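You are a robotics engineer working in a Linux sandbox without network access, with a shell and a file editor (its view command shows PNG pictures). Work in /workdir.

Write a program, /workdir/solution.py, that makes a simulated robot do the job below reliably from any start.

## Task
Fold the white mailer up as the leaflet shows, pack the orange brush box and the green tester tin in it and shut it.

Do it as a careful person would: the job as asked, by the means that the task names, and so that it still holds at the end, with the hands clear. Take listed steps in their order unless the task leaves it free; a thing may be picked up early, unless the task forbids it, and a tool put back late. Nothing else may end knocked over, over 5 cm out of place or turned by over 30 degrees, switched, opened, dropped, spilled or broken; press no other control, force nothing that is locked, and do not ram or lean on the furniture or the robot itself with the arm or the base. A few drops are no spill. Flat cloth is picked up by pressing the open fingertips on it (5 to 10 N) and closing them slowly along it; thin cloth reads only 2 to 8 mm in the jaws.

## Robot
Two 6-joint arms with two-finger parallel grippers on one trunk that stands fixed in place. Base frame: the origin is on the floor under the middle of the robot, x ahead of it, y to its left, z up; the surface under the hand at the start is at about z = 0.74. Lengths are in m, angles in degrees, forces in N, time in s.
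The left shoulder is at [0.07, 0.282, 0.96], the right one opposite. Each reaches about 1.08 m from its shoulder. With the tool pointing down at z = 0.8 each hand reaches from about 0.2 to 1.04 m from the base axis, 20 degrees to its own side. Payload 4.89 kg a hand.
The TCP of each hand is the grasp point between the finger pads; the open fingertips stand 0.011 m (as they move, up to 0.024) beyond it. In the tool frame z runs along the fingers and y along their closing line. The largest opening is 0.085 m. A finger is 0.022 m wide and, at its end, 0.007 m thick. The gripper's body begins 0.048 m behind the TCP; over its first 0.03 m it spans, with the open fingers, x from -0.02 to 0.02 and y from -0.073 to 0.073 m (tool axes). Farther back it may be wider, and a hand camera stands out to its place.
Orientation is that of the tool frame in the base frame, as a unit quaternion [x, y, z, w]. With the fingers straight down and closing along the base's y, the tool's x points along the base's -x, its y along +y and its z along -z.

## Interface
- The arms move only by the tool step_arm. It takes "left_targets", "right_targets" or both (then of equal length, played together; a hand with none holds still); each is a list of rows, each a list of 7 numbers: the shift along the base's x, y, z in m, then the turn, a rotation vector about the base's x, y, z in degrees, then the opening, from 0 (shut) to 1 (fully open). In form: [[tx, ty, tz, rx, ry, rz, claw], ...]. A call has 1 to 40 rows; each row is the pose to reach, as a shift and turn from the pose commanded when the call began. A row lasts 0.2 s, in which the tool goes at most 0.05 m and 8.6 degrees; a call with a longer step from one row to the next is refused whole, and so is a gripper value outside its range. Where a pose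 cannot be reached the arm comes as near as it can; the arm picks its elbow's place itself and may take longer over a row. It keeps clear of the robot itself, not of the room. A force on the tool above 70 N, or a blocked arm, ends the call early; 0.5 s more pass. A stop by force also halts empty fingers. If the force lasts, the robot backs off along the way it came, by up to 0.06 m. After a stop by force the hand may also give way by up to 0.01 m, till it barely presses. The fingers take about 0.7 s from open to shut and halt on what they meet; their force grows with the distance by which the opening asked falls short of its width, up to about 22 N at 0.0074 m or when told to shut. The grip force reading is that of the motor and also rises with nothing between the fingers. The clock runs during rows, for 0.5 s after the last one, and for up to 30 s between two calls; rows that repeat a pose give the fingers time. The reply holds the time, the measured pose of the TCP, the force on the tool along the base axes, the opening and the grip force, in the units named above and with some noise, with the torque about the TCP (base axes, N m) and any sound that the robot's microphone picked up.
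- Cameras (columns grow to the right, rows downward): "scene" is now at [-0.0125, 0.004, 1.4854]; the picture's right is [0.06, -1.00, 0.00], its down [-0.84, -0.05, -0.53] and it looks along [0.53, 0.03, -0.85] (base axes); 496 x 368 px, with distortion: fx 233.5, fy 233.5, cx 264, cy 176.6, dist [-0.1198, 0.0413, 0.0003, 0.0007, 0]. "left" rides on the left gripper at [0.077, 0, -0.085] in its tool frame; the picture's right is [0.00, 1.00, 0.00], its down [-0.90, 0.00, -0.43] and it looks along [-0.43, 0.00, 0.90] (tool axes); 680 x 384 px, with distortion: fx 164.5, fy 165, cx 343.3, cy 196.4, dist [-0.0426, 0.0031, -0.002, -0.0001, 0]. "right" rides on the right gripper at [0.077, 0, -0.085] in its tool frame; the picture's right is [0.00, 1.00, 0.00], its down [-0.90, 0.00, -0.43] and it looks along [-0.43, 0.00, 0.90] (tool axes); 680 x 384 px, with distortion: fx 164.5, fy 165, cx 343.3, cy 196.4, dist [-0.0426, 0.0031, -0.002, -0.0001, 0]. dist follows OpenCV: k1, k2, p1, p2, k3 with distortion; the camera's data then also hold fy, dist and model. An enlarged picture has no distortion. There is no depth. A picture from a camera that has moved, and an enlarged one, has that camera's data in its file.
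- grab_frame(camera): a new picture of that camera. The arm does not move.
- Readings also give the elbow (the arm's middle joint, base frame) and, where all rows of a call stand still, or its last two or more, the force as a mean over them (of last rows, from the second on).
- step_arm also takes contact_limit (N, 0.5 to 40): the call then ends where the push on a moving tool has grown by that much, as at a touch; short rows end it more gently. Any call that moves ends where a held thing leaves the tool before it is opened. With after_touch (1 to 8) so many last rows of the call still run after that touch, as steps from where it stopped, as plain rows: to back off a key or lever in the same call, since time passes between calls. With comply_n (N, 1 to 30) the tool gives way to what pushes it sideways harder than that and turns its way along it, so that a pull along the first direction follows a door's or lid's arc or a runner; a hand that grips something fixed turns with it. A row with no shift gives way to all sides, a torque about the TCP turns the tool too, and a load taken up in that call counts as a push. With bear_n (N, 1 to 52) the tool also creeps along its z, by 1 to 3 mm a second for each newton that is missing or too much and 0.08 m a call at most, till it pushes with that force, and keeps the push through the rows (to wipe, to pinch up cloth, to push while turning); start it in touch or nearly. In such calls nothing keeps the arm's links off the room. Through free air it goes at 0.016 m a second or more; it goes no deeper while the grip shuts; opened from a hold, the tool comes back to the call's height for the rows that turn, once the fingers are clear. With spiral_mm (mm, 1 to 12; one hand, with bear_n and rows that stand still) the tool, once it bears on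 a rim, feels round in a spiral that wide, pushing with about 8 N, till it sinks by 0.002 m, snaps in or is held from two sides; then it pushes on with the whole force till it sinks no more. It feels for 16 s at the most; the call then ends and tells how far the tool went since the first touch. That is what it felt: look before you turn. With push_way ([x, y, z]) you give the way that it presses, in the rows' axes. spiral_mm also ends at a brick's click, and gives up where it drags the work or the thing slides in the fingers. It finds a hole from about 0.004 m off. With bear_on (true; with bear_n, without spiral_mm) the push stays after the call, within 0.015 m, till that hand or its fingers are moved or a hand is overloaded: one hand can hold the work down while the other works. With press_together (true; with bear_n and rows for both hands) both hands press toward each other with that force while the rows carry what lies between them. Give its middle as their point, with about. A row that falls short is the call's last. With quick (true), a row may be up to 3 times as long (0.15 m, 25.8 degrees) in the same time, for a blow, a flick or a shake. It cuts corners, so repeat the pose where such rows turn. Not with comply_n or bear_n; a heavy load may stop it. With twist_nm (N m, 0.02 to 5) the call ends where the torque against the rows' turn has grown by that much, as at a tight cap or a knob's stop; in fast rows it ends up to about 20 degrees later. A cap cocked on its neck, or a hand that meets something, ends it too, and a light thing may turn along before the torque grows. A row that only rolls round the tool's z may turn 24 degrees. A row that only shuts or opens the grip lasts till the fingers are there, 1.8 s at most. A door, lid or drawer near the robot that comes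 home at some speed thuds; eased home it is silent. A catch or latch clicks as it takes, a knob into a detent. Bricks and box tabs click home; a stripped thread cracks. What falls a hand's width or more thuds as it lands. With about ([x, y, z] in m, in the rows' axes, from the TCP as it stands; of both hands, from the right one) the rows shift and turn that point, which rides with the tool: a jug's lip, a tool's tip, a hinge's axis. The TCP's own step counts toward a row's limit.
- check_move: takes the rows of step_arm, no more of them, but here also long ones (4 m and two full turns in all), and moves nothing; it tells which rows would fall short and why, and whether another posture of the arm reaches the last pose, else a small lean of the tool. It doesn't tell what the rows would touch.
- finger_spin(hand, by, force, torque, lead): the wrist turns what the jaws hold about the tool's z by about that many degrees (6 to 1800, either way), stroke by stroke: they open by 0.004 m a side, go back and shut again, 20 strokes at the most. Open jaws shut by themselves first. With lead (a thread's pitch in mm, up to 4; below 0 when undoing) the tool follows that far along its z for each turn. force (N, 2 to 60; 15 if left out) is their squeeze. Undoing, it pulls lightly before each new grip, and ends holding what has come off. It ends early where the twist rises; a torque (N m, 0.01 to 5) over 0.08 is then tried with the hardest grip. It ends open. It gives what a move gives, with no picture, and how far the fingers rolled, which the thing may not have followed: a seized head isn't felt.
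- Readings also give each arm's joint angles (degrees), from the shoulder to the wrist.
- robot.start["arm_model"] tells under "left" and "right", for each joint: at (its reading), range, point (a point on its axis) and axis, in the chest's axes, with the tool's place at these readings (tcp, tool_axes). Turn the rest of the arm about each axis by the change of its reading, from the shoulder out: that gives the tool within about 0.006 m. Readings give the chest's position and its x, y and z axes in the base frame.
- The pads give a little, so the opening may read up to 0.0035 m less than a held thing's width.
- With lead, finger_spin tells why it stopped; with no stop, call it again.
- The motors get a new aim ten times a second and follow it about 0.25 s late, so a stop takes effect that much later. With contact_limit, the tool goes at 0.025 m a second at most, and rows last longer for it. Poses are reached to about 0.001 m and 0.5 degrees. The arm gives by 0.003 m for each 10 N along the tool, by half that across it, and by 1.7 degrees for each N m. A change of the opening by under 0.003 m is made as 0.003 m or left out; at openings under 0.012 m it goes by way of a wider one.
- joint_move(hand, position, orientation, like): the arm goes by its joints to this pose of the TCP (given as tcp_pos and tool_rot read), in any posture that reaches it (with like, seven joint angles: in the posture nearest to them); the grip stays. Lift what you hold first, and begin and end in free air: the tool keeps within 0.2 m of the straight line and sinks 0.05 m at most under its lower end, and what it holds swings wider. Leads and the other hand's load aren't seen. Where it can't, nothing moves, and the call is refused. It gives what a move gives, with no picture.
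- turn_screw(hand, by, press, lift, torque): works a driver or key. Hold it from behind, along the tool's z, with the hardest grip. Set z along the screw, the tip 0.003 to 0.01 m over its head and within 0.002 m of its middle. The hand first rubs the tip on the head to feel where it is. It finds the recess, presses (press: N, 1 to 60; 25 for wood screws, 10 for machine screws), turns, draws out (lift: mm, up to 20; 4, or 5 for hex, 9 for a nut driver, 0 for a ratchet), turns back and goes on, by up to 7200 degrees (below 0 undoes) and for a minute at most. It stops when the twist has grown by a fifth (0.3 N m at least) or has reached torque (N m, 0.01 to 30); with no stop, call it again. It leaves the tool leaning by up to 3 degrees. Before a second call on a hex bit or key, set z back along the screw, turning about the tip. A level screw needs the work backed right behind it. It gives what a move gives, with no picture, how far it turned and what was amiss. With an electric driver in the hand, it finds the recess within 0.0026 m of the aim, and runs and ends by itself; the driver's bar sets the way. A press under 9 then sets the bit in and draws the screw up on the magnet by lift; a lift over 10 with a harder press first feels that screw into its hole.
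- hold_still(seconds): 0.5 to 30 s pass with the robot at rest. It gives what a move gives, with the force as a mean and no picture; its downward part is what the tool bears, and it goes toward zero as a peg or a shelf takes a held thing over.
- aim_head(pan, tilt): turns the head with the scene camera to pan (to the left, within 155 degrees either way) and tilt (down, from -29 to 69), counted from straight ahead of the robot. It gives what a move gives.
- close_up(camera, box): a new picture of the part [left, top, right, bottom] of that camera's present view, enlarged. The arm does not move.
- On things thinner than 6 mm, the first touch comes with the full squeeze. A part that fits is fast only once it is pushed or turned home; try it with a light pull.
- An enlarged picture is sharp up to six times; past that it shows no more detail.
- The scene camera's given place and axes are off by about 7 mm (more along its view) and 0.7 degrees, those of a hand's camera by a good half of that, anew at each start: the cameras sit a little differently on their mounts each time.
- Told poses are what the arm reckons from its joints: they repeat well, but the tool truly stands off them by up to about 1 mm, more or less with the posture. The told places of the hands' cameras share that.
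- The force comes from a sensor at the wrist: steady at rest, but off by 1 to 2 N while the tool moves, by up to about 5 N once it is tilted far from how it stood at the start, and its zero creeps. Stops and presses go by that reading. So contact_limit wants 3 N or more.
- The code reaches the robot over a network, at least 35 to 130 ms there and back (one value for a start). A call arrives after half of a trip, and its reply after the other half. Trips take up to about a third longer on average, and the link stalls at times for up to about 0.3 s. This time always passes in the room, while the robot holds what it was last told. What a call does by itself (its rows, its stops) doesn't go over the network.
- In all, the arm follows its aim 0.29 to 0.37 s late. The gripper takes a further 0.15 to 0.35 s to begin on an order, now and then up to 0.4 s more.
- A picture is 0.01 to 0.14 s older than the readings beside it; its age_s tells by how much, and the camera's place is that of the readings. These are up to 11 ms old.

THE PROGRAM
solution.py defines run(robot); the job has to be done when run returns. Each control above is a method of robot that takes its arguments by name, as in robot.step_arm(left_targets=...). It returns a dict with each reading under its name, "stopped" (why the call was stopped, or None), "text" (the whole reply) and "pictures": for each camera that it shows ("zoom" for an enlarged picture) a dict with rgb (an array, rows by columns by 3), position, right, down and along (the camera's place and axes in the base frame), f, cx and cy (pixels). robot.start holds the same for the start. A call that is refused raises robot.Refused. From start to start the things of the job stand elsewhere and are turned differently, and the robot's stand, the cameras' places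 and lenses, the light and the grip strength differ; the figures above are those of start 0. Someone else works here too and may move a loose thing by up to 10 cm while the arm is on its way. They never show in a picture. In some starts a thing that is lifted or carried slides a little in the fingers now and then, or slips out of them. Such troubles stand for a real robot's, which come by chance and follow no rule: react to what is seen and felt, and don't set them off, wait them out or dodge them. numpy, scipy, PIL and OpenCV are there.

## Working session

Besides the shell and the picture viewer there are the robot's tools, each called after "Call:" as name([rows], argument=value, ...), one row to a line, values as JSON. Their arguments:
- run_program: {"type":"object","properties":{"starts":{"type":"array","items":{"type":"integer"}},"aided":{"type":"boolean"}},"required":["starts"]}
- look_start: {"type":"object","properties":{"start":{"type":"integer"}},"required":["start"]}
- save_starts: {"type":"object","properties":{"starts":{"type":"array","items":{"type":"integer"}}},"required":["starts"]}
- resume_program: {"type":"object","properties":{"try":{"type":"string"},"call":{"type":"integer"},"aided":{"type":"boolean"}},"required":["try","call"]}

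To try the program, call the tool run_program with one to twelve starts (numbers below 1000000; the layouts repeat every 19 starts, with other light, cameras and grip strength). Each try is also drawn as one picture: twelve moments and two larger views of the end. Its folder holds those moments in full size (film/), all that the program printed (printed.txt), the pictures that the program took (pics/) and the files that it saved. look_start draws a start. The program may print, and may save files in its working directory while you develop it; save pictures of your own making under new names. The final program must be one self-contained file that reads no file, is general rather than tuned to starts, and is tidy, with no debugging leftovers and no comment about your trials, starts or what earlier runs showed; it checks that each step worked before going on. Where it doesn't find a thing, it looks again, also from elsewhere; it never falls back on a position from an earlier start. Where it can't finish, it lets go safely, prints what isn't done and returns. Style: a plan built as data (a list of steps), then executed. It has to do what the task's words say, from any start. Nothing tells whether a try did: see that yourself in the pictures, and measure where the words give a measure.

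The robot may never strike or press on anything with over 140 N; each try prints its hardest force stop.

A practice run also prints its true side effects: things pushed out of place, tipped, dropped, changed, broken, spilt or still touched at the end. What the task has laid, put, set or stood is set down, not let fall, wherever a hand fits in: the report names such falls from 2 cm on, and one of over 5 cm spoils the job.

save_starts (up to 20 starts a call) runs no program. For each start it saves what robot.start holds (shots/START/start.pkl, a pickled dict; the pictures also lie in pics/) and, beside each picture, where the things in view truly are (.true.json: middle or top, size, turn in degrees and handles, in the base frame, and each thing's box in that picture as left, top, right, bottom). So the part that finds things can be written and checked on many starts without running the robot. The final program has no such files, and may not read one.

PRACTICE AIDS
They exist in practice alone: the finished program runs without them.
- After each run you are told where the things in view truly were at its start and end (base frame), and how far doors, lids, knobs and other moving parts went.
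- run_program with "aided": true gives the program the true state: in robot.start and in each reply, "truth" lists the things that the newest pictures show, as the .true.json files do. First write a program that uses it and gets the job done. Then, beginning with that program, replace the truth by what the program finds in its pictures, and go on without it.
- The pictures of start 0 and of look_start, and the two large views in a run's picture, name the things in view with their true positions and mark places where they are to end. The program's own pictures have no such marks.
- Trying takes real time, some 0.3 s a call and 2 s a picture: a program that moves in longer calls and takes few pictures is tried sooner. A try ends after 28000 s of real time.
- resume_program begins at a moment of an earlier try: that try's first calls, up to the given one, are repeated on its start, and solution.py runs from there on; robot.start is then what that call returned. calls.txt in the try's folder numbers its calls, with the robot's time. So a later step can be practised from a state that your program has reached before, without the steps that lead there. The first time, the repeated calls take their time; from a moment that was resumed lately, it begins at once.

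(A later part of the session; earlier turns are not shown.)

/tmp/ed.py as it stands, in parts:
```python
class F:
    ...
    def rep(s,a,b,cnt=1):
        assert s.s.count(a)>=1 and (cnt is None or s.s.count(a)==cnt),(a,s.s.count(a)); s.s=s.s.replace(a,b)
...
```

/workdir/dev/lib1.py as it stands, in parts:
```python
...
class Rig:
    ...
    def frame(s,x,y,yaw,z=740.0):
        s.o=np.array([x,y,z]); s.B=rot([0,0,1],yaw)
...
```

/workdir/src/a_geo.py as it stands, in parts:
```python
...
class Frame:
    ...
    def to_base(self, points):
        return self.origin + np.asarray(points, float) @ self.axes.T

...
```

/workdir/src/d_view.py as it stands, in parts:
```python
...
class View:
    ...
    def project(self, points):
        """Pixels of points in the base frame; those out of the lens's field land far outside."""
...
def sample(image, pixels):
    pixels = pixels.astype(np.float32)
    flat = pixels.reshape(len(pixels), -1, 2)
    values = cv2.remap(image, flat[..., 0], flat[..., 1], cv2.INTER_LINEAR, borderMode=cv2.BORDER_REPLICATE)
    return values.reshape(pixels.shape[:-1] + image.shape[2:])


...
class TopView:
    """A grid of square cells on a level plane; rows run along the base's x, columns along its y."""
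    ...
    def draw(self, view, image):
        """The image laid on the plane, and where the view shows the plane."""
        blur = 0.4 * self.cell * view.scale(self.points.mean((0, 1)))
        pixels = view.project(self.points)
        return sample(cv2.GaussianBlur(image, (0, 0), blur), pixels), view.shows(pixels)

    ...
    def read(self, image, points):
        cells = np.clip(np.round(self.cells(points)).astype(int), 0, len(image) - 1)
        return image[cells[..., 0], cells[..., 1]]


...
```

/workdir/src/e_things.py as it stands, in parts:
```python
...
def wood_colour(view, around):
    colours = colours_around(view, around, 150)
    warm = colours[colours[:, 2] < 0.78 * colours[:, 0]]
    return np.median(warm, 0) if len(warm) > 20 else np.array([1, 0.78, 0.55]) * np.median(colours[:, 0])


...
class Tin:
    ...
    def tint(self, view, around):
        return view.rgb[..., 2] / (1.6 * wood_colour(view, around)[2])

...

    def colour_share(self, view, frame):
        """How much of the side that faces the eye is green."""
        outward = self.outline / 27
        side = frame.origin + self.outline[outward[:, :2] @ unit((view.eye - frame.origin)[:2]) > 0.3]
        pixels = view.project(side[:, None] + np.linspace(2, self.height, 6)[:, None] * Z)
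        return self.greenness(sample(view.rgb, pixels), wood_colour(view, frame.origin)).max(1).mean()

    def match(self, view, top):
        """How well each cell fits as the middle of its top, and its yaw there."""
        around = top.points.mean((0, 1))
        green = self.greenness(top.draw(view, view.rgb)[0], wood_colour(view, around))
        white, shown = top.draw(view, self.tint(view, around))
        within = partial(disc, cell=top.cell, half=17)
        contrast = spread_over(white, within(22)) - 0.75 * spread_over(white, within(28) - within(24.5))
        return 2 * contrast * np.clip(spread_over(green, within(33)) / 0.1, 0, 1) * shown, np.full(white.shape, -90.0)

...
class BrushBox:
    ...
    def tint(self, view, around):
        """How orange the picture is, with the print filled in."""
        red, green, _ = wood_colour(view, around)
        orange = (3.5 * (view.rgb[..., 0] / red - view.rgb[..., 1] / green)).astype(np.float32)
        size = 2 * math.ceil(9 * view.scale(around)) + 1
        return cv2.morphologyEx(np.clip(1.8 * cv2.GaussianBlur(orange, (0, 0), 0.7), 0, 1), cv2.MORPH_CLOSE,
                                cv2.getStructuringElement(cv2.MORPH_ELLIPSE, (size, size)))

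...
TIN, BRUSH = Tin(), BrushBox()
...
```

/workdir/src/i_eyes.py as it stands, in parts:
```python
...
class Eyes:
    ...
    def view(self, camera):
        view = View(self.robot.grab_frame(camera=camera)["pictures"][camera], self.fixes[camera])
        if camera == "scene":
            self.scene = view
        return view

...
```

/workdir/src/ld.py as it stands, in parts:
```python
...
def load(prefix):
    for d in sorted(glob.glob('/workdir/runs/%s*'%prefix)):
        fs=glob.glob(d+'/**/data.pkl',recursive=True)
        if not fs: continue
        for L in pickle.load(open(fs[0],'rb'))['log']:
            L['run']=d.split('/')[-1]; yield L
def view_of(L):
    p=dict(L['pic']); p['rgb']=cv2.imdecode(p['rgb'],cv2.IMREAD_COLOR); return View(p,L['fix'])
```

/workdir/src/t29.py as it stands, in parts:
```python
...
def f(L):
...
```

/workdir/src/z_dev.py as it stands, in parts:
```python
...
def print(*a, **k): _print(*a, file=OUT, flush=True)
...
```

```bash
cd /workdir/src; sed -n 301,560p j_job.py; cat k_run.py z_dev.py
```

```text
        self.approach(hand, beside)
        self.follow(hand, *way, step=20)
        return self.pinch(hand, pose)

    def release_front(self, hand):
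        self.arms.release(hand, 26)
        self.follow(hand, *reversed(front_way(self.arms.at(hand).of(hand))), step=15)
        self.arms.rest(hand)

    def grip_lid(self, hand, height=130):
        pose = lid_grip(self.angles["back"], height)
        self.approach(hand, pose.back(110))
        self.pinch(hand, pose)
        self.tilt_lid(hand, 90, height)

    def tilt_lid(self, hand, angle, height=130):
        self.follow(hand, lid_grip(angle, height).opened(0), step=4, turn=2)

    def release_lid(self, hand):
        self.arms.release(hand, 44)
        self.arms.move(hand, self.arms.at(hand).back(110), step=15)
        self.arms.rest(hand)

    def carry_mailer(self, stage):
        """Take the mailer by its front wall toward its spot, a quarter turn at a time."""
        path = [self.mailer, *self.layout.carry_path(self.mailer, stage)[:9]]
        hand = min(HANDS, key=lambda hand: sum(self.layout.grip_cost(frame, hand, pose.of(hand))
                                               for frame in path for pose in FRONT_HOLD))
        grip = self.grip_front(hand)
        for frame in path:
            self.arms.frame = self.mailer = frame
            self.follow(hand, grip.by(z=2), step=10, turn=3)
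        self.follow(hand, grip)
        self.release_front(hand)

    def prepare(self, stage):
        """See to it that nothing is in the way and, while it has a wall to be held by, that the mailer is at its spot."""
        for _ in range(5):
            self.look()
            if not stage:
                return
            fixed = self.angles.get("front", 0) < 60 or self.angles.get("lid", 0) > 20
            placed = self.layout.accepts(stage, self.mailer) or fixed
            self.clear_way(stage)
            if placed:
                return
            self.carry_mailer(stage)
        raise Trouble("the mailer does not come to its place")

    # ---- folding

    def raise_front(self):
        """Ride a fingertip up the front wall's edge, then push the wall over far enough to stay up."""
        arms, hand = self.arms, self.layout.hand_at_front(self.mailer)
        self.hold_down(OTHER[hand], FLOOR_HOLD, 35)
        angle = self.angles.get("front", 0)
        arms.come(hand, FRONT_EDGE.by(v=-3, z=12).of(hand))
        if angle < 10:
            if not any(self.loosen_front(hand) for _ in range(4)):
                raise Trouble("the front wall slips off the finger")
            angle = 11.5
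        self.follow(hand, FRONT_EDGE.by(v=52 - 53 * cos(angle), z=np.clip(53 * sin(angle) - 9, 1.5, 30)), step=8)
        if angle < 48:
            arms.bear(hand, 4, V)
            self.ride_edge(hand, angle, 62, 5)
        if self.follow(hand, *(Pose([25, v, z], tool()) for v, z in ((-75, 36), (-60, 28), (-34, 28), (-27.5, 24))), step=4, contact_limit=18):
            raise Trouble("the front wall does not give")
        arms.wait(10)
        self.follow(hand, Pose([25, -34, 30], tool()), Pose([25, -85, 45], tool()), step=10)
        self.withdraw(hand, v=-10, z=30)
        self.withdraw(OTHER[hand], z=25)
        self.angles.update({"front": 85, "left front ear": -7, "right front ear": -7})

    def loosen_front(self, hand):
        """Bend the flat front wall up a little by its edge; tells whether the edge stayed on the finger."""
        arms = self.arms
        self.follow(hand, FRONT_EDGE.by(z=4), step=8)
        idle = arms.force(hand)
        self.follow(hand, FRONT_EDGE.by(z=-4), step=1, contact_limit=3)
        arms.bear(hand, 4, V, *[arms.at(hand).by(z=0.3)] * 7)
        arms.bear(hand, 11, V)
        self.ride_edge(hand, 0, 30, 11)
        stayed = (idle - arms.force(hand)) @ V > 3
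        self.follow(hand, FRONT_EDGE.by(v=-3, z=27), FRONT_EDGE.by(v=-3, z=12), step=10)
        return stayed

    def ride_edge(self, hand, start, end, force):
        here = self.arms.at(hand)
        self.arms.bear(hand, force, V, *(here.by(v=53 * (cos(start) - cos(angle)), z=53 * (sin(angle) - sin(start)))
                                         for angle in np.arange(start + 2.3, end, 2.3)))

    def lift_lid(self):
        """Tip the mailer by its front wall, get the other hand under the lid and swing that up."""
        hand = self.layout.hand_for(self.mailer, LIFT_WORK)
        other = OTHER[hand]
        grip = self.grip_front(other)
        self.arms.come(hand, LID_WEDGE.by(u=95, v=25, z=50).of(hand))
        self.follow(other, grip.turned(V, 17, 197 * U), step=4, turn=2)
        self.follow(hand, LID_WEDGE.by(u=85, v=22), LID_WEDGE, step=10)
        self.follow(other, grip, step=4, turn=2)
        self.arms.release(other, 26)
        self.follow(other, grip.opened(26).by(z=50), MIDDLE_HOLD.by(z=75), MIDDLE_HOLD.by(z=25), step=20)
        self.follow(other, MIDDLE_HOLD.by(z=3), step=8)
        self.arms.bear(other, 20, -Z, bear_on=True)
        self.bend_back(hand, 15, 100)
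        self.withdraw(other, v=-15, z=75)

    def stand_back(self):
        hand = self.layout.hand_for(self.mailer, BACK_WORK)
        self.hold_down(OTHER[hand], SIDE_HOLD, 25)
        start = max(self.angles["back"] - 10, 15)
        self.arms.come(hand, lid_push(start).by(u=130).of(hand), lid_push(start).of(hand))
        self.bend_back(hand, start, 150)
        self.withdraw(OTHER[hand], z=25)

    def bend_back(self, hand, start, end):
        """Push the lid over to that angle; the back wall springs back by a good two fifths."""
        self.follow(hand, *map(lid_push, [*np.arange(start, end, 15), end]), step=8)
        self.arms.wait(10)
        self.angles["back"] = 0.57 * end
        self.follow(hand, *map(lid_push, np.linspace(end, self.angles["back"] - 20, 7)), step=15)
        self.withdraw(hand, u=130)

    def fold_ears(self, hand):
        self.grip_front(OTHER[hand])
        self.arms.come(hand, ear_push(-1, -25).by(u=35, z=10).of(hand))
        for end, name in ((-1, "front"), (1, "back")):
            self.follow(hand, ear_push(end, -25).by(u=35, z=5), ear_push(end, -25), step=20)
            self.follow(hand, *(ear_push(end, angle) for angle in range(0, 151, 15)), step=6)
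            self.arms.wait(6)
            self.follow(hand, *(ear_push(end, angle) for angle in range(135, 59, -15)), ear_push(end, 60).by(u=45, z=5), step=10)
            self.angles[f"{hand} {name} ear"] = 86
        self.withdraw(hand, u=30, z=30)
        self.release_front(OTHER[hand])

    def fold_side(self, hand):
        """Stand the side up, roll its inner wall over the ears and press its two tabs home."""
        arms, other, clicks = self.arms, OTHER[hand], self.arms.clicks
        self.grip_lid(other)
        if self.angles.get(f"{hand} inner", 0) < 40:
            self.raise_side(hand)
            self.follow(hand, *map(side_roll, range(15, 91, 15)), step=3, turn=3)
        else:
            arms.come(hand, side_roll(90).by(u=50, z=40).of(hand))
            self.follow(hand, side_roll(90).by(u=50, z=-4), side_roll(90).by(u=15, z=-4), side_roll(90), step=5)
        self.follow(hand, *map(side_roll, (100, 110, 120, 135, 150, 160)), step=3, turn=3)
        pinch = side_roll(180)
        pinch = Pose([83.4, *pinch.tip[1:]], pinch.axes)
        self.follow(hand, side_roll(170), pinch.opened(8), *[pinch] * 7, step=2)
        self.follow(hand, *[pinch.opened(35)] * 4, pinch.opened(35).by(z=60))
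        self.angles.update(locked_angles(hand))
        if arms.clicks < clicks + 2:
            self.follow(hand, WALL_SEAT.by(z=25), WALL_SEAT.by(z=2), step=15)
        for force in (5, 10, 15):
            if arms.clicks < clicks + 2:
                arms.bear(hand, force, -Z)
        self.tabs_home[hand] = arms.clicks - clicks
        arms.move(hand, arms.at(hand).at_height(90))
        self.withdraw(hand, u=100, v=-35, z=30)
        self.release_lid(other)

    def raise_side(self, hand):
        """Tip the mailer by its lid to get a finger under the side, and stand that up."""
        other = OTHER[hand]
        pivot = 86 if self.angles.get(f"{other} outer", 0) > 80 else 197
        self.arms.come(hand, SIDE_WEDGE.by(u=49, z=32).of(hand))
        upright = lid_grip(90).opened(0)
        self.follow(other, upright.turned(V, math.degrees(36 / (197 + pivot)), pivot * U), step=4, turn=2)
        self.follow(hand, SIDE_WEDGE.by(u=34), SIDE_WEDGE, step=10)
        self.follow(other, upright, step=4, turn=2)
        self.tilt_lid(other, 78)
        self.follow(hand, *(side_push(angle, 45 * (angle > 60)) for angle in range(15, 91, 15)), step=6)
        self.tilt_lid(other, 90)

    def fold_flap(self):
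        hand = self.layout.hand_for(self.mailer, FLAP_WORK)
        self.grip_lid(OTHER[hand], 112)
        self.arms.come(hand, flap_push(-25).by(u=60, z=45).of(hand), flap_push(-25).of(hand))
        self.follow(hand, *map(flap_push, range(0, 106, 15)), step=5)
        self.arms.wait(6)
        self.follow(hand, *map(flap_push, range(90, 29, -15)), step=10)
        self.withdraw(hand, u=130, z=20)
        self.release_lid(OTHER[hand])
        self.angles["flap"] = 58

    def fold_wing(self, hand):
        self.grip_front(OTHER[hand])
        self.arms.come(hand, wing_push(-25).by(u=70, z=30).of(hand), wing_push(-25).of(hand))
        self.follow(hand, *map(wing_push, [*range(0, 170, 15), 172]), step=5)
        self.arms.wait(6)
        self.follow(hand, *map(wing_push, range(165, 59, -15)), step=10)
        self.withdraw(hand, u=100, z=40)
        self.release_front(OTHER[hand])
        self.angles[f"{hand} wing"] = 90

    def tuck_lid(self):
        """Draw the lid down by its flap, so that the flap slips in behind the front wall."""
        hand = self.layout.hand_for(self.mailer, TUCK_WORK)
        other = OTHER[hand]
        self.approach(other, BACKSTOP.by(u=120, v=35, z=40))
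        self.follow(other, BACKSTOP.by(v=15), step=20)
        self.follow(other, BACKSTOP, step=5)
        lid, flap = max(self.angles.get("lid", 0), 0), self.angles["flap"]
        start = flap_tuck(lid, flap - 12).of(hand)
        self.arms.come(hand, start.by(z=40), start)
        self.follow(hand, *(flap_tuck(max(lid - 2, np.interp(angle, [65, 76, 85, 97, 108, 112], [0, 15, 30, 45, 55, 60])), angle)
                            for angle in range(64, 113, 4)), step=4)
        self.follow(hand, flap_tuck(64, 112), flap_tuck(68, 112), step=3)
        self.follow(hand, lid_lower(69, -10, 58), lid_lower(71, 0, 68), step=2, turn=2)
        self.follow(hand, *(lid_lower(angle, 0, 68) for angle in (75, 80, 85, 89)), step=2)
        self.arms.wait(6)
        self.withdraw(hand, z=40)
        self.follow(other, BACKSTOP.by(v=20))
        self.withdraw(other, u=120, v=10, z=60)
        self.angles.update({"lid": 87, "flap": 93})

    def press_lid(self):
        self.approach("right", LID_PRESS.by(z=25))
        self.follow("right", LID_PRESS.by(z=8), LID_PRESS.by(z=-1.5), LID_PRESS, step=2)
        self.arms.wait(6)
        self.withdraw("right", z=40)
        self.angles.update({"lid": 90, "flap": 90})

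    # ---- when a step goes wrong

    def let_go(self):
        """Set down or release whatever is held, and take both hands away."""
        arms = self.arms
        loads, arms.loads = arms.loads, {}
        for hand in HANDS:
            arms.adopt(hand)
        for hand in sorted(HANDS, key=lambda hand: hand in loads):
            if hand in loads and arms.opening(hand) > 15:
                arms.move(hand, arms.at(hand).at_height(4), step=4, contact_limit=3)
            if hand in loads:
                arms.release(hand, min(FULL_OPENING, arms.opening(hand) + 14))
            if arms.at(hand).tip[2] < TRAVEL_HEIGHT - 5:
                arms.move(hand, arms.at(hand).back(90), step=10)
            arms.rest(hand)


# ---------------------------------------------------------------- the plan

Step = namedtuple("Step", "name stage act done")
ATTEMPTS = 4


def make_plan(job):
    """The steps in the leaflet's order. Stage tells at which spot the mailer has to be, if any."""
    def folded(wanted):
        return partial(job.is_folded, wanted)

    return [
        Step("find the mailer and the things", None, job.survey, lambda: job.layout is not None),
        Step("raise the front wall", "flat", job.raise_front, folded({"front": 72})),
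        Step("lift the lid", "flat", job.lift_lid, folded({"back": 35})),
        Step("stand the back wall up", "box", job.stand_back, folded({"back": 74})),
        *(Step(f"fold in the {hand} ears", "box", partial(job.fold_ears, hand),
               folded({f"{hand} front ear": 72, f"{hand} back ear": 72})) for hand in HANDS),
        *(Step(f"fold the {hand} side wall over the ears", "box", partial(job.fold_side, hand),
               partial(job.is_locked, hand)) for hand in HANDS),
        Step("pack the brush box", None, job.pack_brush, partial(job.is_packed, BRUSH)),
        Step("pack the tester tin", None, job.pack_tin, partial(job.is_packed, TIN)),
        Step("fold the flap", "box", job.fold_flap, folded({"flap": 38})),
        *(Step(f"fold in the {hand} wing", "box", partial(job.fold_wing, hand), folded({f"{hand} wing": 83}))
          for hand in HANDS),
        Step("tuck the lid in", "box", job.tuck_lid, partial(job.is_shut, 78)),
        Step("press the lid shut", None, job.press_lid, partial(job.is_shut, 86)),
    ]


def attempt(job, name, action):
    """Gives what the action gives; where it runs into trouble, the hands are freed."""
    try:
        return action()
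    except (Trouble, job.robot.Refused) as trouble:
        print(f"{name}: {trouble}")
    for _ in range(3):
        try:
            return job.let_go()
        except (Trouble, job.robot.Refused) as trouble:
            print(f"letting go: {trouble}")


def carry_out(job, step):
    def act():
        if job.layout:
            job.prepare(step.stage)
        step.act()

    for _ in range(ATTEMPTS):
        attempt(job, step.name, act)
        if attempt(job, step.name, step.done):
            return True
    return False


def run(robot):
    job = Job(robot)
    plan = make_plan(job)
    for number, step in enumerate(plan):
        if not carry_out(job, step):
            print("Not done:", "; ".join(step.name for step in plan[number:]))
            return
    print("The mailer is folded, packed and shut.")


# ======== development wrapper
import pickle, sys, time, traceback
np.set_printoptions(precision=1, suppress=True, linewidth=200)
LOG = []; _print = print; OUT = open('log.txt', 'w'); TRACE = open('trace.txt', 'w')
def print(*a, **k): _print(*a, file=OUT, flush=True)
NAMES = {'front wall': 'front', 'back wall': 'back', 'lid': 'lid', 'tuck flap': 'flap'}
for _h in HANDS:
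    NAMES.update({f'{_h} outer wall': f'{_h} outer', f'{_h} wall top': f'{_h} top', f'{_h} inner wall': f'{_h} inner', f'{_h} lid wing': f'{_h} wing',
                  f'{_h} front ear': f'{_h} front ear', f'{_h} back ear': f'{_h} back ear'})
def short(n): return n.replace('left ', 'L').replace('right ', 'R').replace('front ear', 'fe').replace('back ear', 'be')
def true_angles(truth): return {NAMES[t['name'][13:]]: t['now'] for t in truth or [] if t['name'][13:] in NAMES and 'now' in t}
def true_frame(truth):
    T = {t['name']: t for t in truth or []}
    if 'white mailer' not in T: return None
    m = T['white mailer']; A = []; Bp = []; an = true_angles(truth); turns, shifts = fold(an); names = list(PANELS)
    for tn, n in NAMES.items():
        t = T.get('white mailer ' + tn); par = PANELS[n].parent; chain = []; p = par
        while p != 'floor': chain.append(p); p = PANELS[p].parent
        if not t or any(c not in an for c in chain) or 'wing' in n: continue
        h = np.array([*PANELS[n].hinge, 0.])
        if 'ear' in n: h[1] = 81 * (1 if 'back' in n else -1)
        i = names.index(par); A.append((turns[i] @ h + shifts[i])[:2]); Bp.append(t['pivot'][:2])
    if len(A) < 3: return Frame(m['centre'][0] * 1000, m['centre'][1] * 1000, m['yaw'], 740)
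    A = np.array(A + [[0, 0]]); Bp = np.array(Bp + [m['centre'][:2]]) * 1000; a = A - A.mean(0); b = Bp - Bp.mean(0)
    yaw = math.degrees(math.atan2((a[:, 0] * b[:, 1] - a[:, 1] * b[:, 0]).sum(), (a * b).sum()))
    return Frame(*(Bp.mean(0) - rot(Z, yaw)[:2, :2] @ A.mean(0)), yaw, 740)
class Spy:
    def __init__(s, r): s.r = r; s.start = r.start; s.Refused = r.Refused; s.truth = None; s.job = None; s.tag = ''; s.n = 0; s.t = 0; s.known = {}; s.number = -1; s.peak = (0, 0)
    def __getattr__(s, name):
        def call(**kw):
            r = getattr(s.r, name)(**kw); s.n += 1; s.t = r.get('time', s.t)
            for l in r.get('text', '').split('\n'):
                if any(w in l for w in ('heard', 'leant', 'out of reach')): print('  !%d' % s.n, l[:90])
            if r.get('stopped') and 'as much as' not in r['stopped'] and not ('held thing' in r['stopped'] and not s.job.arms.loads): print('  !%d STOP' % s.n, r['stopped'][:70], [f.name for f in traceback.extract_stack()[-5:-1]])
            if name == 'step_arm' and s.job:
                for h in HANDS: s.peak = max(s.peak, (round(float(np.linalg.norm(r[h + '_force']))), s.n)) if 'bear_n' not in kw and h + '_targets' in kw else s.peak
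            if name == 'step_arm' and s.job:
                h = 'left' if 'left_targets' in kw else 'right'; a = s.job.arms; a.reading = r; who = [f.name + ':%d' % f.lineno for f in traceback.extract_stack()[-6:-1] if f.name not in ('move', 'follow', 'spy_follow', 'act', 'attempt', 'carry_out')]
                _print(s.n, '%.0f' % s.t, h[0], len(kw[h + '_targets']), a.felt(h).tip, '%.1f' % a.opening(h), 'F', np.array(r[h + '_force']) @ a.frame.axes, 'o', np.array(r[OTHER[h] + '_force']) @ a.frame.axes, 'STOP' * bool(r['stopped']), *who[-2:], file=TRACE, flush=True)
            if name in ('grab_frame', 'close_up'):
                s.truth = r.get('truth'); j = s.job; s.known.update(true_angles(s.truth))
                pic = dict(next(iter(r['pictures'].values()))); pic['rgb'] = cv2.imencode('.png', pic['rgb'])[1]
                f = sys._getframe(1); who = []
                while f and len(who) < 4: who.append(f.f_code.co_name); f = f.f_back
                LOG.append(dict(n=s.n, tag=s.tag, who=who, camera=kw['camera'], pic=pic, truth=s.truth, known=dict(s.known), fix=j.eyes.fixes[kw['camera']], angles=dict(j.angles),
                                mailer=j.mailer and (*j.mailer.place, j.mailer.origin[2]), hands={h: vars(j.arms.measured(h)) for h in HANDS}))
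            return r
        return call
_look = Job.look
def spy_look(self, *a, **k):
    moved = _look(self, *a, **k); spy = self.robot; F = true_frame(spy.truth)
    if F:
        e = self.mailer.place - F.place; an = true_angles(spy.truth)
        bad = ' '.join('%s %.0f/%.0f' % (short(n), self.angles.get(n, 0), x) for n, x in an.items() if abs(x - self.angles.get(n, 0)) > 7)
        if np.abs(e * (1, 1, 2)).max() > 1.8 or bad or a or moved > 5: print('  look%d' % spy.n, e, 'moved %.0f' % moved, bad, '|', ' '.join('%s %.0f/%s' % (short(n), self.angles[n], an.get(n)) for n in a))
        if CHEAT:
            before = Frame(*LOG[-1]['mailer']); self.mailer = self.arms.frame = Frame(*F.place, self.mailer.origin[2])
            self.angles = {n: an.get(n, LOG[-1]['angles'][n]) for n in LOG[-1]['angles']}; moved = gap_between(before, self.mailer)
    return moved
Job.look = spy_look
_follow = Job.follow
def spy_follow(self, hand, *a, **k):
    r = _follow(self, hand, *a, **k)
    if self.robot.number in SNAP: self.eyes.zoom(self.mailer.to_base([[0, 50, 50]]), 190)
    return r
Job.follow = spy_follow
_find = find_thing
def find_thing(view, thing, around, reach):
    f = _find(view, thing, around, reach); t = [t for t in SPY[0].truth or [] if t['name'] == thing.name]
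    e = f and t and np.array([*(f.origin - np.array(t[0]['centre']) * 1000 + [0, 0, thing.height / 2]), 0 if thing is TIN else wrap(f.yaw - t[0]['yaw'], 180)])
    if not f or (t and np.abs(e).max() > 3.5): print('  find%d' % SPY[0].n, thing.name[:5], sys._getframe(1).f_code.co_name, e if f else ('NONE', t and t[0]['centre']))
    return f
_shut = Job.is_shut
def spy_shut(self, least):
    r = _shut(self, least); print('  shut', self.angles['lid'], self.angles['flap'], '/', self.robot.known.get('lid'), self.robot.known.get('flap')); return r
Job.is_shut = spy_shut
_packed = Job.is_packed
def spy_packed(self, thing):
    r = _packed(self, thing); print('  packed', r, self.mailer.from_base(self.things[thing].origin), 'yaw %.0f' % wrap(self.things[thing].yaw - self.mailer.yaw, 180)); return r
Job.is_packed = spy_packed
_release = Arms.release
def spy_release(self, hand, opening):
    if self.opening(hand) > 15: print('  set down', self.felt(hand).tip, np.array(self.reading[hand + '_force']))
    _release(self, hand, opening)
Arms.release = spy_release
SPY = []
def state(job): return dict(mailer=(*job.mailer.place, job.mailer.origin[2]), angles=job.angles, things={t.name: (*f.place, f.origin[2]) for t, f in job.things.items()},
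                            packed=[t.name for t in job.packed], fixes={c: f.tolist() for c, f in job.eyes.fixes.items()},
                            spots=[(*f.place, f.origin[2]) for f in job.layout.spots.values()], least=job.layout.least)
def setup(robot):
    spy = Spy(robot); SPY.append(spy); job = spy.job = Job(spy); first = 0
    if RESUME:
        first, S, blob = RESUME; by = {t.name: t for t in (TIN, BRUSH)}
        job.mailer = job.arms.frame = Frame(*S['mailer']); job.angles = S['angles']; job.things = {by[n]: Frame(*f) for n, f in S['things'].items()}
        job.packed = {by[n] for n in S['packed']}; job.eyes.fixes = {c: np.array(f) for c, f in S['fixes'].items()}
        import zlib, base64
        T = Table.__new__(Table); T.top = TopView(np.array([520, -40, S['mailer'][3]]), 560, 4)
        T.to_things, T.to_edge = (signed_distance(m, 4) * k for m, k in zip(np.frombuffer(zlib.decompress(base64.b64decode(blob[0])), bool).reshape(2, 281, 281), (1, -1)))
        L = job.layout = Layout.__new__(Layout); L.table = T; L.blank = job.mailer; L.shoulders = {h: np.array(p) for h, p in blob[1].items()}; T.walls = [(np.array(n), d) for n, d in blob[2]]
        pts = T.top.points[::2, ::2].reshape(-1, 1, 3); L.origins = pts[(T.support(pts) > 20) & (T.clearance(pts) > 20)][:, None]
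        L.spots = dict(zip(('box', 'flat'), (Frame(*f) for f in S['spots']))); L.least = S['least']; job.eyes.view('scene')
    return spy, job, first
def run(robot):
    spy, job, first = setup(robot); plan = make_plan(job); states = {}; t0 = time.time()
    try:
        for number, step in list(enumerate(plan))[first:LAST]:
            spy.tag = step.name; spy.number = number; spy.peak = (0, 0); was = dict(spy.known); done = carry_out(job, step)
            if job.layout: states[number + 1] = (spy.n, state(job))
            if number == 0 and done: print('  blank', job.mailer.place, 'z %.1f' % job.mailer.origin[2], 'A', job.layout.spots['flat'].place, 'C', job.layout.spots['box'].place)
            print(number, '#%d' % spy.n, '%.0fs' % spy.t, step.name[:24], 'ok' if done else 'FAILED', 'F%d@%d' % spy.peak, ' '.join('%s %.0f' % (short(n), x) for n, x in spy.known.items() if abs(x - was.get(n, 0)) > 2.5))
            if not done: break
        if job.layout: job.eyes.view('scene'); print('END', ' '.join('%s %.0f' % (short(n), x) for n, x in spy.known.items()), 'real %.0f' % (time.time() - t0))
        _print('last step', number, done)
    except Exception: traceback.print_exc(file=OUT); _print('EXCEPTION')
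    finally:
        import zlib, base64
        blob = job.layout and (base64.b64encode(zlib.compress(np.array([job.layout.table.to_things < 0, job.layout.table.to_edge > 0]).tobytes())).decode(), {h: p.tolist() for h, p in job.layout.shoulders.items()}, [(n.tolist(), float(d)) for n, d in job.layout.table.walls])
        pickle.dump(dict(log=LOG, states=states, blob=blob), open('data.pkl', 'wb'))
```

```bash
cd /workdir; ls; ls runs | tail -20; cat src/t29.py; cat src/t15.py; cat src/ld.py; cat /tmp/ed.py; nproc; free -g
```

```text
__pycache__
dev
pics
runs
shots
solution.py
src
start0
058_start4
058_start5
058_start8
058_start9
059_start0
060_start0
060_start3
060_start5
061_start21
061_start22
061_start24
061_start25
061_start26
061_start28
061_start31
061_start32
061_start33
061_start34
061_start35
061_start37
import sys
exec(open('ld.py').read())
from multiprocessing import Pool
cv2.setNumThreads(1)
Ls=[]
for p in ('058','060','061'):
    known={}
    for L in load(p):
        if L['n']<8: known={}
        known.update({t['name']:np.array(t['centre'])*1000 for t in L['truth'] or [] if 'centre' in t}); L['all']=dict(known)
        if L['who'][1] in('sights','seen_from','view_from','set_cameras','survey') or L['who'][2] in ('sights',): Ls.append(L)
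rng=np.random.default_rng(0); Ls=[L for L in Ls if L['n']>25 and rng.random()<float(sys.argv[1])]
def f(L):
    v=view_of(L); out=[]; T={t['name']:np.array(t['centre'])*1000 for t in L['truth'] or [] if 'centre' in t}
    kind=L['camera'][0].replace('l','h').replace('r','h')+('w' if L['camera']=='scene' and v.focus[0]<300 else '')
    for thing in (TIN,BRUSH):
        if thing.name in T and T[thing.name][2]>756: continue
        ax=v.axes[:,2]; mid=v.eye+ax*(740-v.eye[2])/ax[2]; top=TopView(np.array([520,-80,740.+thing.height]),500,2) if kind=='sw' else TopView(mid+thing.height*Z,300,2); s,y=thing.match(v,top)
        for r,c in sorted(np.argwhere((s==ndimage.maximum_filter(s,21))&(s>.15)),key=lambda p:-s[tuple(p)])[:3]:
            F=Frame(*top.points[r,c,:2],y[r,c],740); F,seen=fit_thing(v,thing.tint(v,F.origin),thing,F)
            if seen<=.55: continue
            d=np.linalg.norm((T.get(thing.name,L['all'].get(thing.name,np.zeros(3)))-F.origin)[:2])
            out.append((thing.name[:5],kind,d,s[r,c],seen,thing.colour_share(v,F) if thing is TIN else 0,L['run'][4:],L['n'],F.place.round()))
    return out
R=sum(Pool(2).map(f,Ls),[]); pickle.dump(R,open('/tmp/R.pkl','wb')); print(len(Ls))
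for t in ('green','orang'):
  for k in ('sw','s','h'):
    for nm,sel in (('true',lambda d:d<8),('false',lambda d:d>=8)):
        q=np.array([r[3:6] for r in R if r[:2]==(t,k) and sel(r[2])])
        if len(q): print(t,k,nm,len(q),'min',q.min(0),'p10',np.percentile(q,10,0),'max',q.max(0))
for r in sorted([r for r in R if r[2]>=8],key=lambda r:-r[3]*r[4])[:8]: print(r[:2],np.round(r[2:6],2),*r[6:])
# dry run of every step on a mock robot
import glob,pickle,sys,numpy as np
exec(''.join(open(f).read() for f in sorted(glob.glob('/workdir/src/[a-p]_*.py'))))
D=pickle.load(open('/workdir/runs/057_start1/data.pkl','rb'))
start=pickle.load(open('/workdir/shots/1/start.pkl','rb'))
def pic(cam):
    e=[l for l in D['log'] if l['camera']==cam][-1]; p=dict(e['pic']); p['rgb']=cv2.imdecode(p['rgb'],1); return p
class R:
    class Refused(Exception): pass
    def __init__(s): s.start=start; s.st={k:v for k,v in start.items()}; s.st['text']=''; s.st['stopped']=None; s.n=0; s.t=0
    def step_arm(s,**k):
        s.n+=1; st=dict(s.st)
        for h in HANDS:
            if h+'_targets' in k:
                T=np.array(k[h+'_targets']); assert len(T)<=40; s.t+=0.2*len(T)+0.5
                P=np.vstack([np.zeros(3),T[:,:3]]); assert np.linalg.norm(np.diff(P,axis=0),axis=1).max()<0.05
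                Q=Rotation.from_rotvec(np.vstack([np.zeros(3),T[:,3:6]]),degrees=True); assert np.degrees((Q[1:]*Q[:-1].inv()).magnitude()).max()<8.6
                t=T[-1]; st[h+'_tcp_pos']=list(np.array(st[h+'_tcp_pos'])+t[:3]); st[h+'_tool_rot']=list((Rotation.from_rotvec(t[3:6],degrees=True)*Rotation.from_quat(st[h+'_tool_rot'])).as_quat())
                o=t[6]*0.085; st[h+'_opening']=0.0019 if o<1e-3 else o+0.004*(abs(o-0.047)<1e-4 or abs(o-0.027)<1e-4)
        s.st=st; return st
    def hold_still(s,**k): s.t+=k['seconds']; return s.st
    def grab_frame(s,camera): return dict(pictures={camera:pic(camera)})
    def close_up(s,**k): return dict(pictures={'zoom':pic('scene')})
    def aim_head(s,**k): return s.st
CHEAT=False;LAST=99;SNAP=();n,S=D['states'][1];RESUME=(1,S,(D['blob'][0],{h:1000*np.add(start['chest position'],start['arm_model'][h]['point'][0]) for h in HANDS},[]))
src=open('z_dev.py').read(); exec(src[src.index('def setup'):src.index('def run(')].replace('spy = Spy(robot); SPY.append(spy); job = spy.job = Job(spy)','spy=robot; job=Job(robot)'))
read_mailer=lambda view,frame,angles,doubtful,reach,turn:(frame,{**dict.fromkeys(doubtful,0),**angles},1)
find_thing=lambda view,thing,around,reach:Frame(*around[:2],-90,around[2])
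seek_fold=lambda view,white,frame,angles,name:angles
r=R(); _,job,first=setup(r)
for st in make_plan(job)[1:]:
    job.prepare(st.stage); st.act(); print(st.name,st.done(),r.n,round(r.t))
exec(open('/workdir/src/t_common.py').read())
_src=open('/workdir/src/z_dev.py').read(); exec(_src[_src.index("NAMES = "):_src.index("class Spy")])
def load(prefix):
    for d in sorted(glob.glob('/workdir/runs/%s*'%prefix)):
        fs=glob.glob(d+'/**/data.pkl',recursive=True)
        if not fs: continue
        for L in pickle.load(open(fs[0],'rb'))['log']:
            L['run']=d.split('/')[-1]; yield L
def view_of(L):
    p=dict(L['pic']); p['rgb']=cv2.imdecode(p['rgb'],cv2.IMREAD_COLOR); return View(p,L['fix'])
class F:
    def __init__(s,n): s.n='/workdir/src/'+n; s.s=open(s.n).read()
    def __enter__(s): return s
    def __exit__(s,t,*a):
        if t is None: open(s.n,'w').write(s.s)
    def rep(s,a,b,cnt=1):
        assert s.s.count(a)>=1 and (cnt is None or s.s.count(a)==cnt),(a,s.s.count(a)); s.s=s.s.replace(a,b)
    def between(s,a,b,new):
        i=s.s.index(a); j=s.s.index(b,i) if b else len(s.s); s.s=s.s[:i]+new+s.s[j:]
2
               total        used        free      shared  buff/cache   available
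Mem:               3           0           3           0           0           3
Swap:              0           0           0
```

View /workdir/start0/pics/000_scene.png

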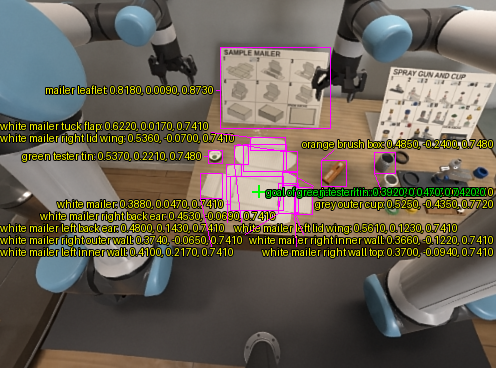

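```bash
cd /workdir/src; python3 - <<'E'
import pickle,numpy as np
np.set_printoptions(precision=2,suppress=True,linewidth=200)
R=pickle.load(open('/tmp/R.pkl','rb'))
for t in ('green','orang'):
  for k in ('sw','s','h'):
    for nm,sel in (('true',lambda d:d<8),('false',lambda d:d>=8)):
        q=[r for r in R if r[:2]==(t,k) and sel(r[2])]
        if not q: continue
        q.sort(key=lambda r:r[3]*r[4]*(1 if nm=='true' else -1))
        print(t,k,nm,len(q))
        for r in q[:4]: print('    ',np.array(r[2:6]),'merit %.2f'%(r[3]*r[4]),*r[6:])
E
```

```text
green sw true 5
     [3.51 0.79 1.   0.09] merit 0.79 start16 34 [559.  58. -90.]
     [1.99 0.97 1.   0.64] merit 0.97 start3 34 [558. 200. -90.]
     [2.8  1.24 1.   0.21] merit 1.24 start37 34 [482. 173. -90.]
     [0.89 1.25 1.   0.55] merit 1.25 start26 34 [555. 176. -90.]
green sw false 2
     [834.41   1.02   0.71   0.  ] merit 0.73 start34 197 [ 244. -375.  -90.]
     [56.63  0.84  0.67  0.  ] merit 0.56 start26 34 [500. 160. -90.]
green s true 72
     [3.83 0.68 1.   0.94] merit 0.68 start34 112 [726. 302. -90.]
     [2.78 0.9  1.   0.8 ] merit 0.90 start34 37 [337. 297. -90.]
     [1.29 1.05 1.   0.89] merit 1.05 start26 54 [554. 176. -90.]
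     [4.26 1.11 1.   0.89] merit 1.11 start17 89 [790. 142. -90.]
green s false 4
     [10.15  1.24  1.    0.98] merit 1.24 start5 31 [544. 267. -90.]
     [23.78  1.21  1.    1.  ] merit 1.21 start4 40 [681. 262. -90.]
     [23.79  1.18  0.91  0.89] merit 1.08 start4 45 [681. 262. -90.]
     [15.08  0.83  1.    1.  ] merit 0.83 start15 31 [323. 308. -90.]
green h true 18
     [5.91 1.29 0.6  0.5 ] merit 0.78 start35 28 [555.  60. -90.]
     [0.35 0.84 1.   0.85] merit 0.84 start24 326 [ 648. -113.  -90.]
     [1.15 1.06 1.   0.67] merit 1.06 start35 332 [ 448. -384.  -90.]
     [1.28 1.12 1.   0.74] merit 1.12 start35 42 [560.  61. -90.]
green h false 3
     [10.14  1.32  1.    1.  ] merit 1.32 start9 29 [663. 165. -90.]
     [15.68  1.15  1.    0.8 ] merit 1.15 start8 58 [602. 238. -90.]
     [63.52  0.31  0.58  0.13] merit 0.18 start0 409 [461.  62. -90.]
orang sw true 4
     [2.27 0.37 1.   0.  ] merit 0.37 start34 197 [ 507. -182.  -94.]
     [2.19 0.38 1.   0.  ] merit 0.38 start37 34 [ 590. -295. -165.]
     [2.61 0.57 1.   0.  ] merit 0.57 start3 34 [ 409. -243.  -49.]
     [3.8  0.58 1.   0.  ] merit 0.58 start26 34 [ 421. -296. -105.]
orang sw false 4
     [14.66  0.46  0.67  0.  ] merit 0.30 start16 34 [ 573. -388. -121.]
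     [410.32   0.31   0.77   0.  ] merit 0.24 start37 34 [ 302. -588.  -86.]
     [427.13   0.26   0.87   0.  ] merit 0.22 start34 197 [ 299. -557.  -91.]
     [285.62   0.19   0.67   0.  ] merit 0.13 start26 34 [ 301. -560.  -91.]
orang s true 71
     [3.41 0.38 1.   0.  ] merit 0.38 start37 267 [ 589. -294. -165.]
     [3.34 0.38 1.   0.  ] merit 0.38 start37 175 [ 589. -294. -165.]
     [3.4  0.38 1.   0.  ] merit 0.38 start37 216 [ 589. -294. -165.]
     [3.52 0.4  0.98 0.  ] merit 0.40 start3 121 [ 549. -269. -138.]
orang s false 18
     [13.54  0.86  1.    0.  ] merit 0.86 start4 39 [ 573. -181.   -4.]
     [13.43  0.73  1.    0.  ] merit 0.73 start4 45 [ 574. -182.   -4.]
     [15.87  0.66  0.93  0.  ] merit 0.62 start15 31 [ 498. -171.  -93.]
     [18.33  0.6   1.    0.  ] merit 0.60 start5 31 [ 586. -214.   -8.]
orang h true 15
     [3.38 0.33 0.92 0.  ] merit 0.30 start4 53 [ 576. -195.   -5.]
     [0.42 0.74 0.93 0.  ] merit 0.69 start0 296 [ 576. -240. -145.]
     [1.05 0.78 0.9  0.  ] merit 0.71 start21 297 [414.  34. -89.]
     [0.97 0.81 0.93 0.  ] merit 0.76 start0 39 [ 486. -240.  -40.]
orang h false 2
     [194.56   0.3    0.57   0.  ] merit 0.17 start17 303 [450. 191. -90.]
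     [623.17   0.17   0.65   0.  ] merit 0.11 start16 267 [853. 146. -89.]
```

```bash
cd /workdir/src; cat > t30.py <<'E'
exec(open('ld.py').read())
want=[('058_start4',53,(576,-195)),('061_start37',175,(589,-294)),('061_start37',34,(302,-588)),('061_start34',197,(299,-557))]
rows=[]
for run,n,xy in want:
    for L in load(run):
        if L['n']==n:
            v=view_of(L); a=np.array([*xy,756.]); t=BRUSH.tint(v,a); top=TopView(a,130,1)
            c=top.draw(v,v.rgb)[0]; g=top.draw(v,t)[0]
            print(run,n,'wood',wood_colour(v,a),'brush',np.median(c[120:140,120:140].reshape(-1,3),0))
            rows.append(np.vstack([c,np.dstack([g*255]*3)]))
cv2.imwrite('/workdir/pics/m.png',np.hstack(rows)[...,::-1].clip(0,255).astype(np.uint8))
E
python3 t30.py
```

```text
058_start4 53 wood [249.09 217.59 164.21] brush [254.13 202.93 121.31]
061_start37 175 wood [119.31  94.5   65.98] brush [162.41  90.11  34.39]
061_start37 34 wood [135.58 107.62  76.38] brush [122.82  97.11  63.42]
061_start34 197 wood [150.06 121.12  90.67] brush [150.98 103.73  65.43]
```

View /workdir/pics/m.png

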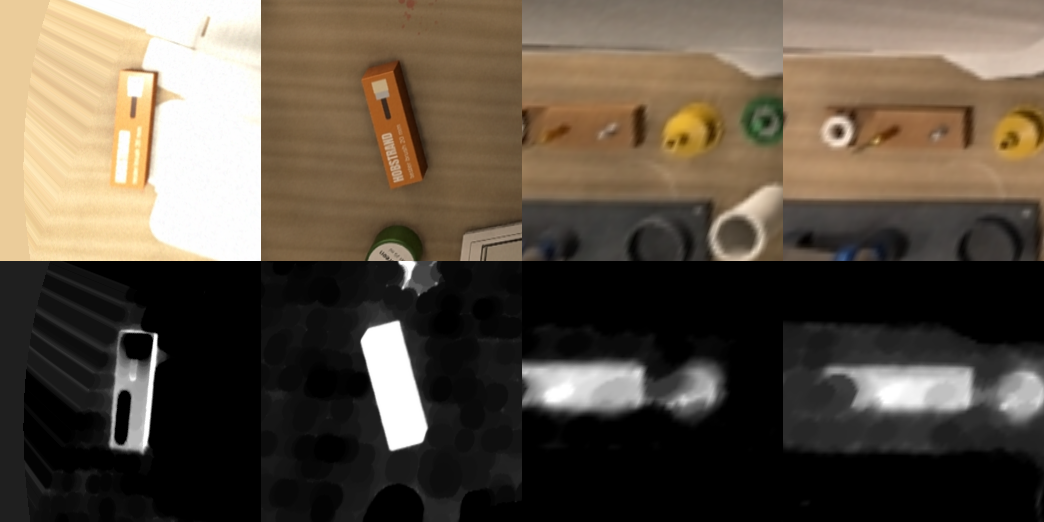

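```bash
cd /workdir/src; python3 - <<'E'
exec(open('/tmp/ed.py').read())
with F('e_things.py') as f:
    f.rep('''    def match(self, view, top):
        """How well each cell fits as the middle of its top, and its yaw there."""
        orange, shown''','''    def colour_share(self, view, frame):
        """How much of its top is a purer orange than any wood."""
        top = frame.to_base([[u, v, self.height] for u in range(-54, 55, 4) for v in range(-14, 15, 4)])
        red, _, blue = (sample(view.rgb, view.project(top)) / wood_colour(view, frame.origin)).T
        return np.mean(blue < 0.62 * red)

    def match(self, view, top):
        """How well each cell fits as the middle of its top, and its yaw there."""
        orange, shown''')
with F('t29.py') as f:
    f.rep("thing.colour_share(v,F) if thing is TIN else 0","thing.colour_share(v,F)")
E
time python3 t29.py 0.35 | head -20; python3 - <<'E'
import pickle,numpy as np
np.set_printoptions(precision=2,suppress=True,linewidth=200)
R=pickle.load(open('/tmp/R.pkl','rb'))
for t in ('green','orang'):
  for k in ('sw','s','h'):
    for nm,sel in (('true',lambda d:d<30),('false',lambda d:d>=30)):
        q=[r for r in R if r[:2]==(t,k) and sel(r[2])]
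        if not q: continue
        q.sort(key=lambda r:r[5]*(1 if nm=='true' else -1))
        print(t,k,nm,len(q))
        for r in q[:3]: print('    ',np.array(r[2:6]),'merit %.2f'%(r[3]*r[4]),*r[6:])
E
```

```text
280
green sw true 7 min [0.79 1.   0.09] p10 [0.9  1.   0.16] max [1.31 1.   0.64]
green sw false 2 min [0.84 0.67 0.  ] p10 [0.86 0.67 0.  ] max [1.02 0.71 0.  ]
green s true 86 min [0.68 1.   0.17] p10 [1.23 1.   0.81] max [1.78 1.   1.  ]
green s false 6 min [0.74 0.6  0.2 ] p10 [0.75 0.62 0.2 ] max [1.24 1.   1.  ]
green h true 19 min [0.84 0.6  0.48] p10 [1.05 0.97 0.51] max [1.6 1.  1. ]
green h false 3 min [0.31 0.58 0.13] p10 [0.48 0.66 0.27] max [1.32 1.   1.  ]
orang sw true 5 min [0.37 1.   0.34] p10 [0.38 1.   0.37] max [0.58 1.   0.54]
orang sw false 6 min [0.19 0.67 0.12] p10 [0.22 0.67 0.12] max [0.47 0.87 0.68]
orang s true 81 min [0.34 0.82 0.66] p10 [0.5  0.92 0.67] max [0.9  1.   0.72]
orang s false 18 min [0.19 0.57 0.  ] p10 [0.2  0.57 0.  ] max [0.86 1.   0.73]
orang h true 18 min [0.33 0.9  0.  ] p10 [0.68 0.92 0.31] max [0.99 1.   0.67]
orang h false 2 min [0.17 0.57 0.  ] p10 [0.19 0.57 0.01] max [0.3  0.65 0.04]
('green', 'h') [10.14  1.32  1.    1.  ] start9 29 [663. 165. -90.]
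('green', 's') [10.15  1.24  1.    0.98] start5 31 [544. 267. -90.]
('green', 's') [23.78  1.21  1.    1.  ] start4 40 [681. 262. -90.]
('green', 'h') [15.68  1.15  1.    0.8 ] start8 58 [602. 238. -90.]
('green', 's') [23.79  1.18  0.91  0.89] start4 45 [681. 262. -90.]
('orang', 's') [13.54  0.86  1.    0.62] start4 39 [ 573. -181.   -4.]
('green', 's') [15.08  0.83  1.    1.  ] start15 31 [323. 308. -90.]
green sw true 7
     [3.51 0.79 1.   0.09] merit 0.79 start16 34 [559.  58. -90.]
     [2.8  1.24 1.   0.21] merit 1.24 start37 34 [482. 173. -90.]
     [3.37 1.31 1.   0.42] merit 1.31 start35 37 [558.  59. -90.]
green sw false 2
     [834.41   1.02   0.71   0.  ] merit 0.73 start34 197 [ 244. -375.  -90.]
     [56.63  0.84  0.67  0.  ] merit 0.56 start26 34 [500. 160. -90.]
green s true 90
     [3.37 1.71 1.   0.17] merit 1.71 start3 179 [ 280. -182.  -90.]
     [3.36 1.7  1.   0.18] merit 1.70 start3 253 [ 280. -182.  -90.]
     [3.5  1.75 1.   0.26] merit 1.75 start3 202 [ 280. -181.  -90.]
green s false 2
     [47.54  0.74  0.6   0.2 ] merit 0.44 start12 36 [595. 291. -90.]
     [47.92  0.77  0.64  0.2 ] merit 0.50 start31 37 [596. 293. -90.]
green h true 21
     [5.72 1.24 1.   0.48] merit 1.24 start16 27 [565.  57. -90.]
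     [5.91 1.29 0.6  0.5 ] merit 0.78 start35 28 [555.  60. -90.]
     [7.3  1.42 0.84 0.51] merit 1.20 start14 29 [579. 204. -90.]
green h false 1
     [63.52  0.31  0.58  0.13] merit 0.18 start0 409 [461.  62. -90.]
orang sw true 7
     [2.61 0.57 1.   0.34] merit 0.57 start3 34 [ 409. -243.  -49.]
     [14.66  0.46  0.67  0.37] merit 0.30 start16 34 [ 573. -388. -121.]
     [6.37 0.58 1.   0.41] merit 0.58 start5 34 [ 568. -197.   -8.]
orang sw false 4
     [410.32   0.31   0.77   0.4 ] merit 0.24 start37 34 [ 302. -588.  -86.]
     [285.62   0.19   0.67   0.23] merit 0.13 start26 34 [ 301. -560.  -91.]
     [419.81   0.29   0.85   0.13] merit 0.25 start5 34 [ 352. -558.  -90.]
orang s true 91
     [18.33  0.6   1.    0.61] merit 0.60 start5 31 [ 586. -214.   -8.]
     [13.43  0.73  1.    0.61] merit 0.73 start4 45 [ 574. -182.   -4.]
     [13.54  0.86  1.    0.62] merit 0.86 start4 39 [ 573. -181.   -4.]
orang s false 8
     [627.73   0.19   0.72   0.25] merit 0.13 start14 87 [ 542.  301. -150.]
     [637.31   0.28   0.57   0.19] merit 0.16 start14 36 [ 460.  258. -154.]
     [627.18   0.2    0.7    0.03] merit 0.14 start14 75 [ 539.  299. -152.]
orang h true 18
     [3.38 0.33 0.92 0.  ] merit 0.30 start4 53 [ 576. -195.   -5.]
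     [3.01 0.55 0.93 0.28] merit 0.51 start4 58 [ 572. -198.   -5.]
     [1.57 0.87 1.   0.33] merit 0.87 start26 327 [472. 170. -81.]
orang h false 2
     [194.56   0.3    0.57   0.04] merit 0.17 start17 303 [450. 191. -90.]
     [623.17   0.17   0.65   0.  ] merit 0.11 start16 267 [853. 146. -89.]
real	1m0.124s
user	1m51.603s
sys	0m1.300s
```

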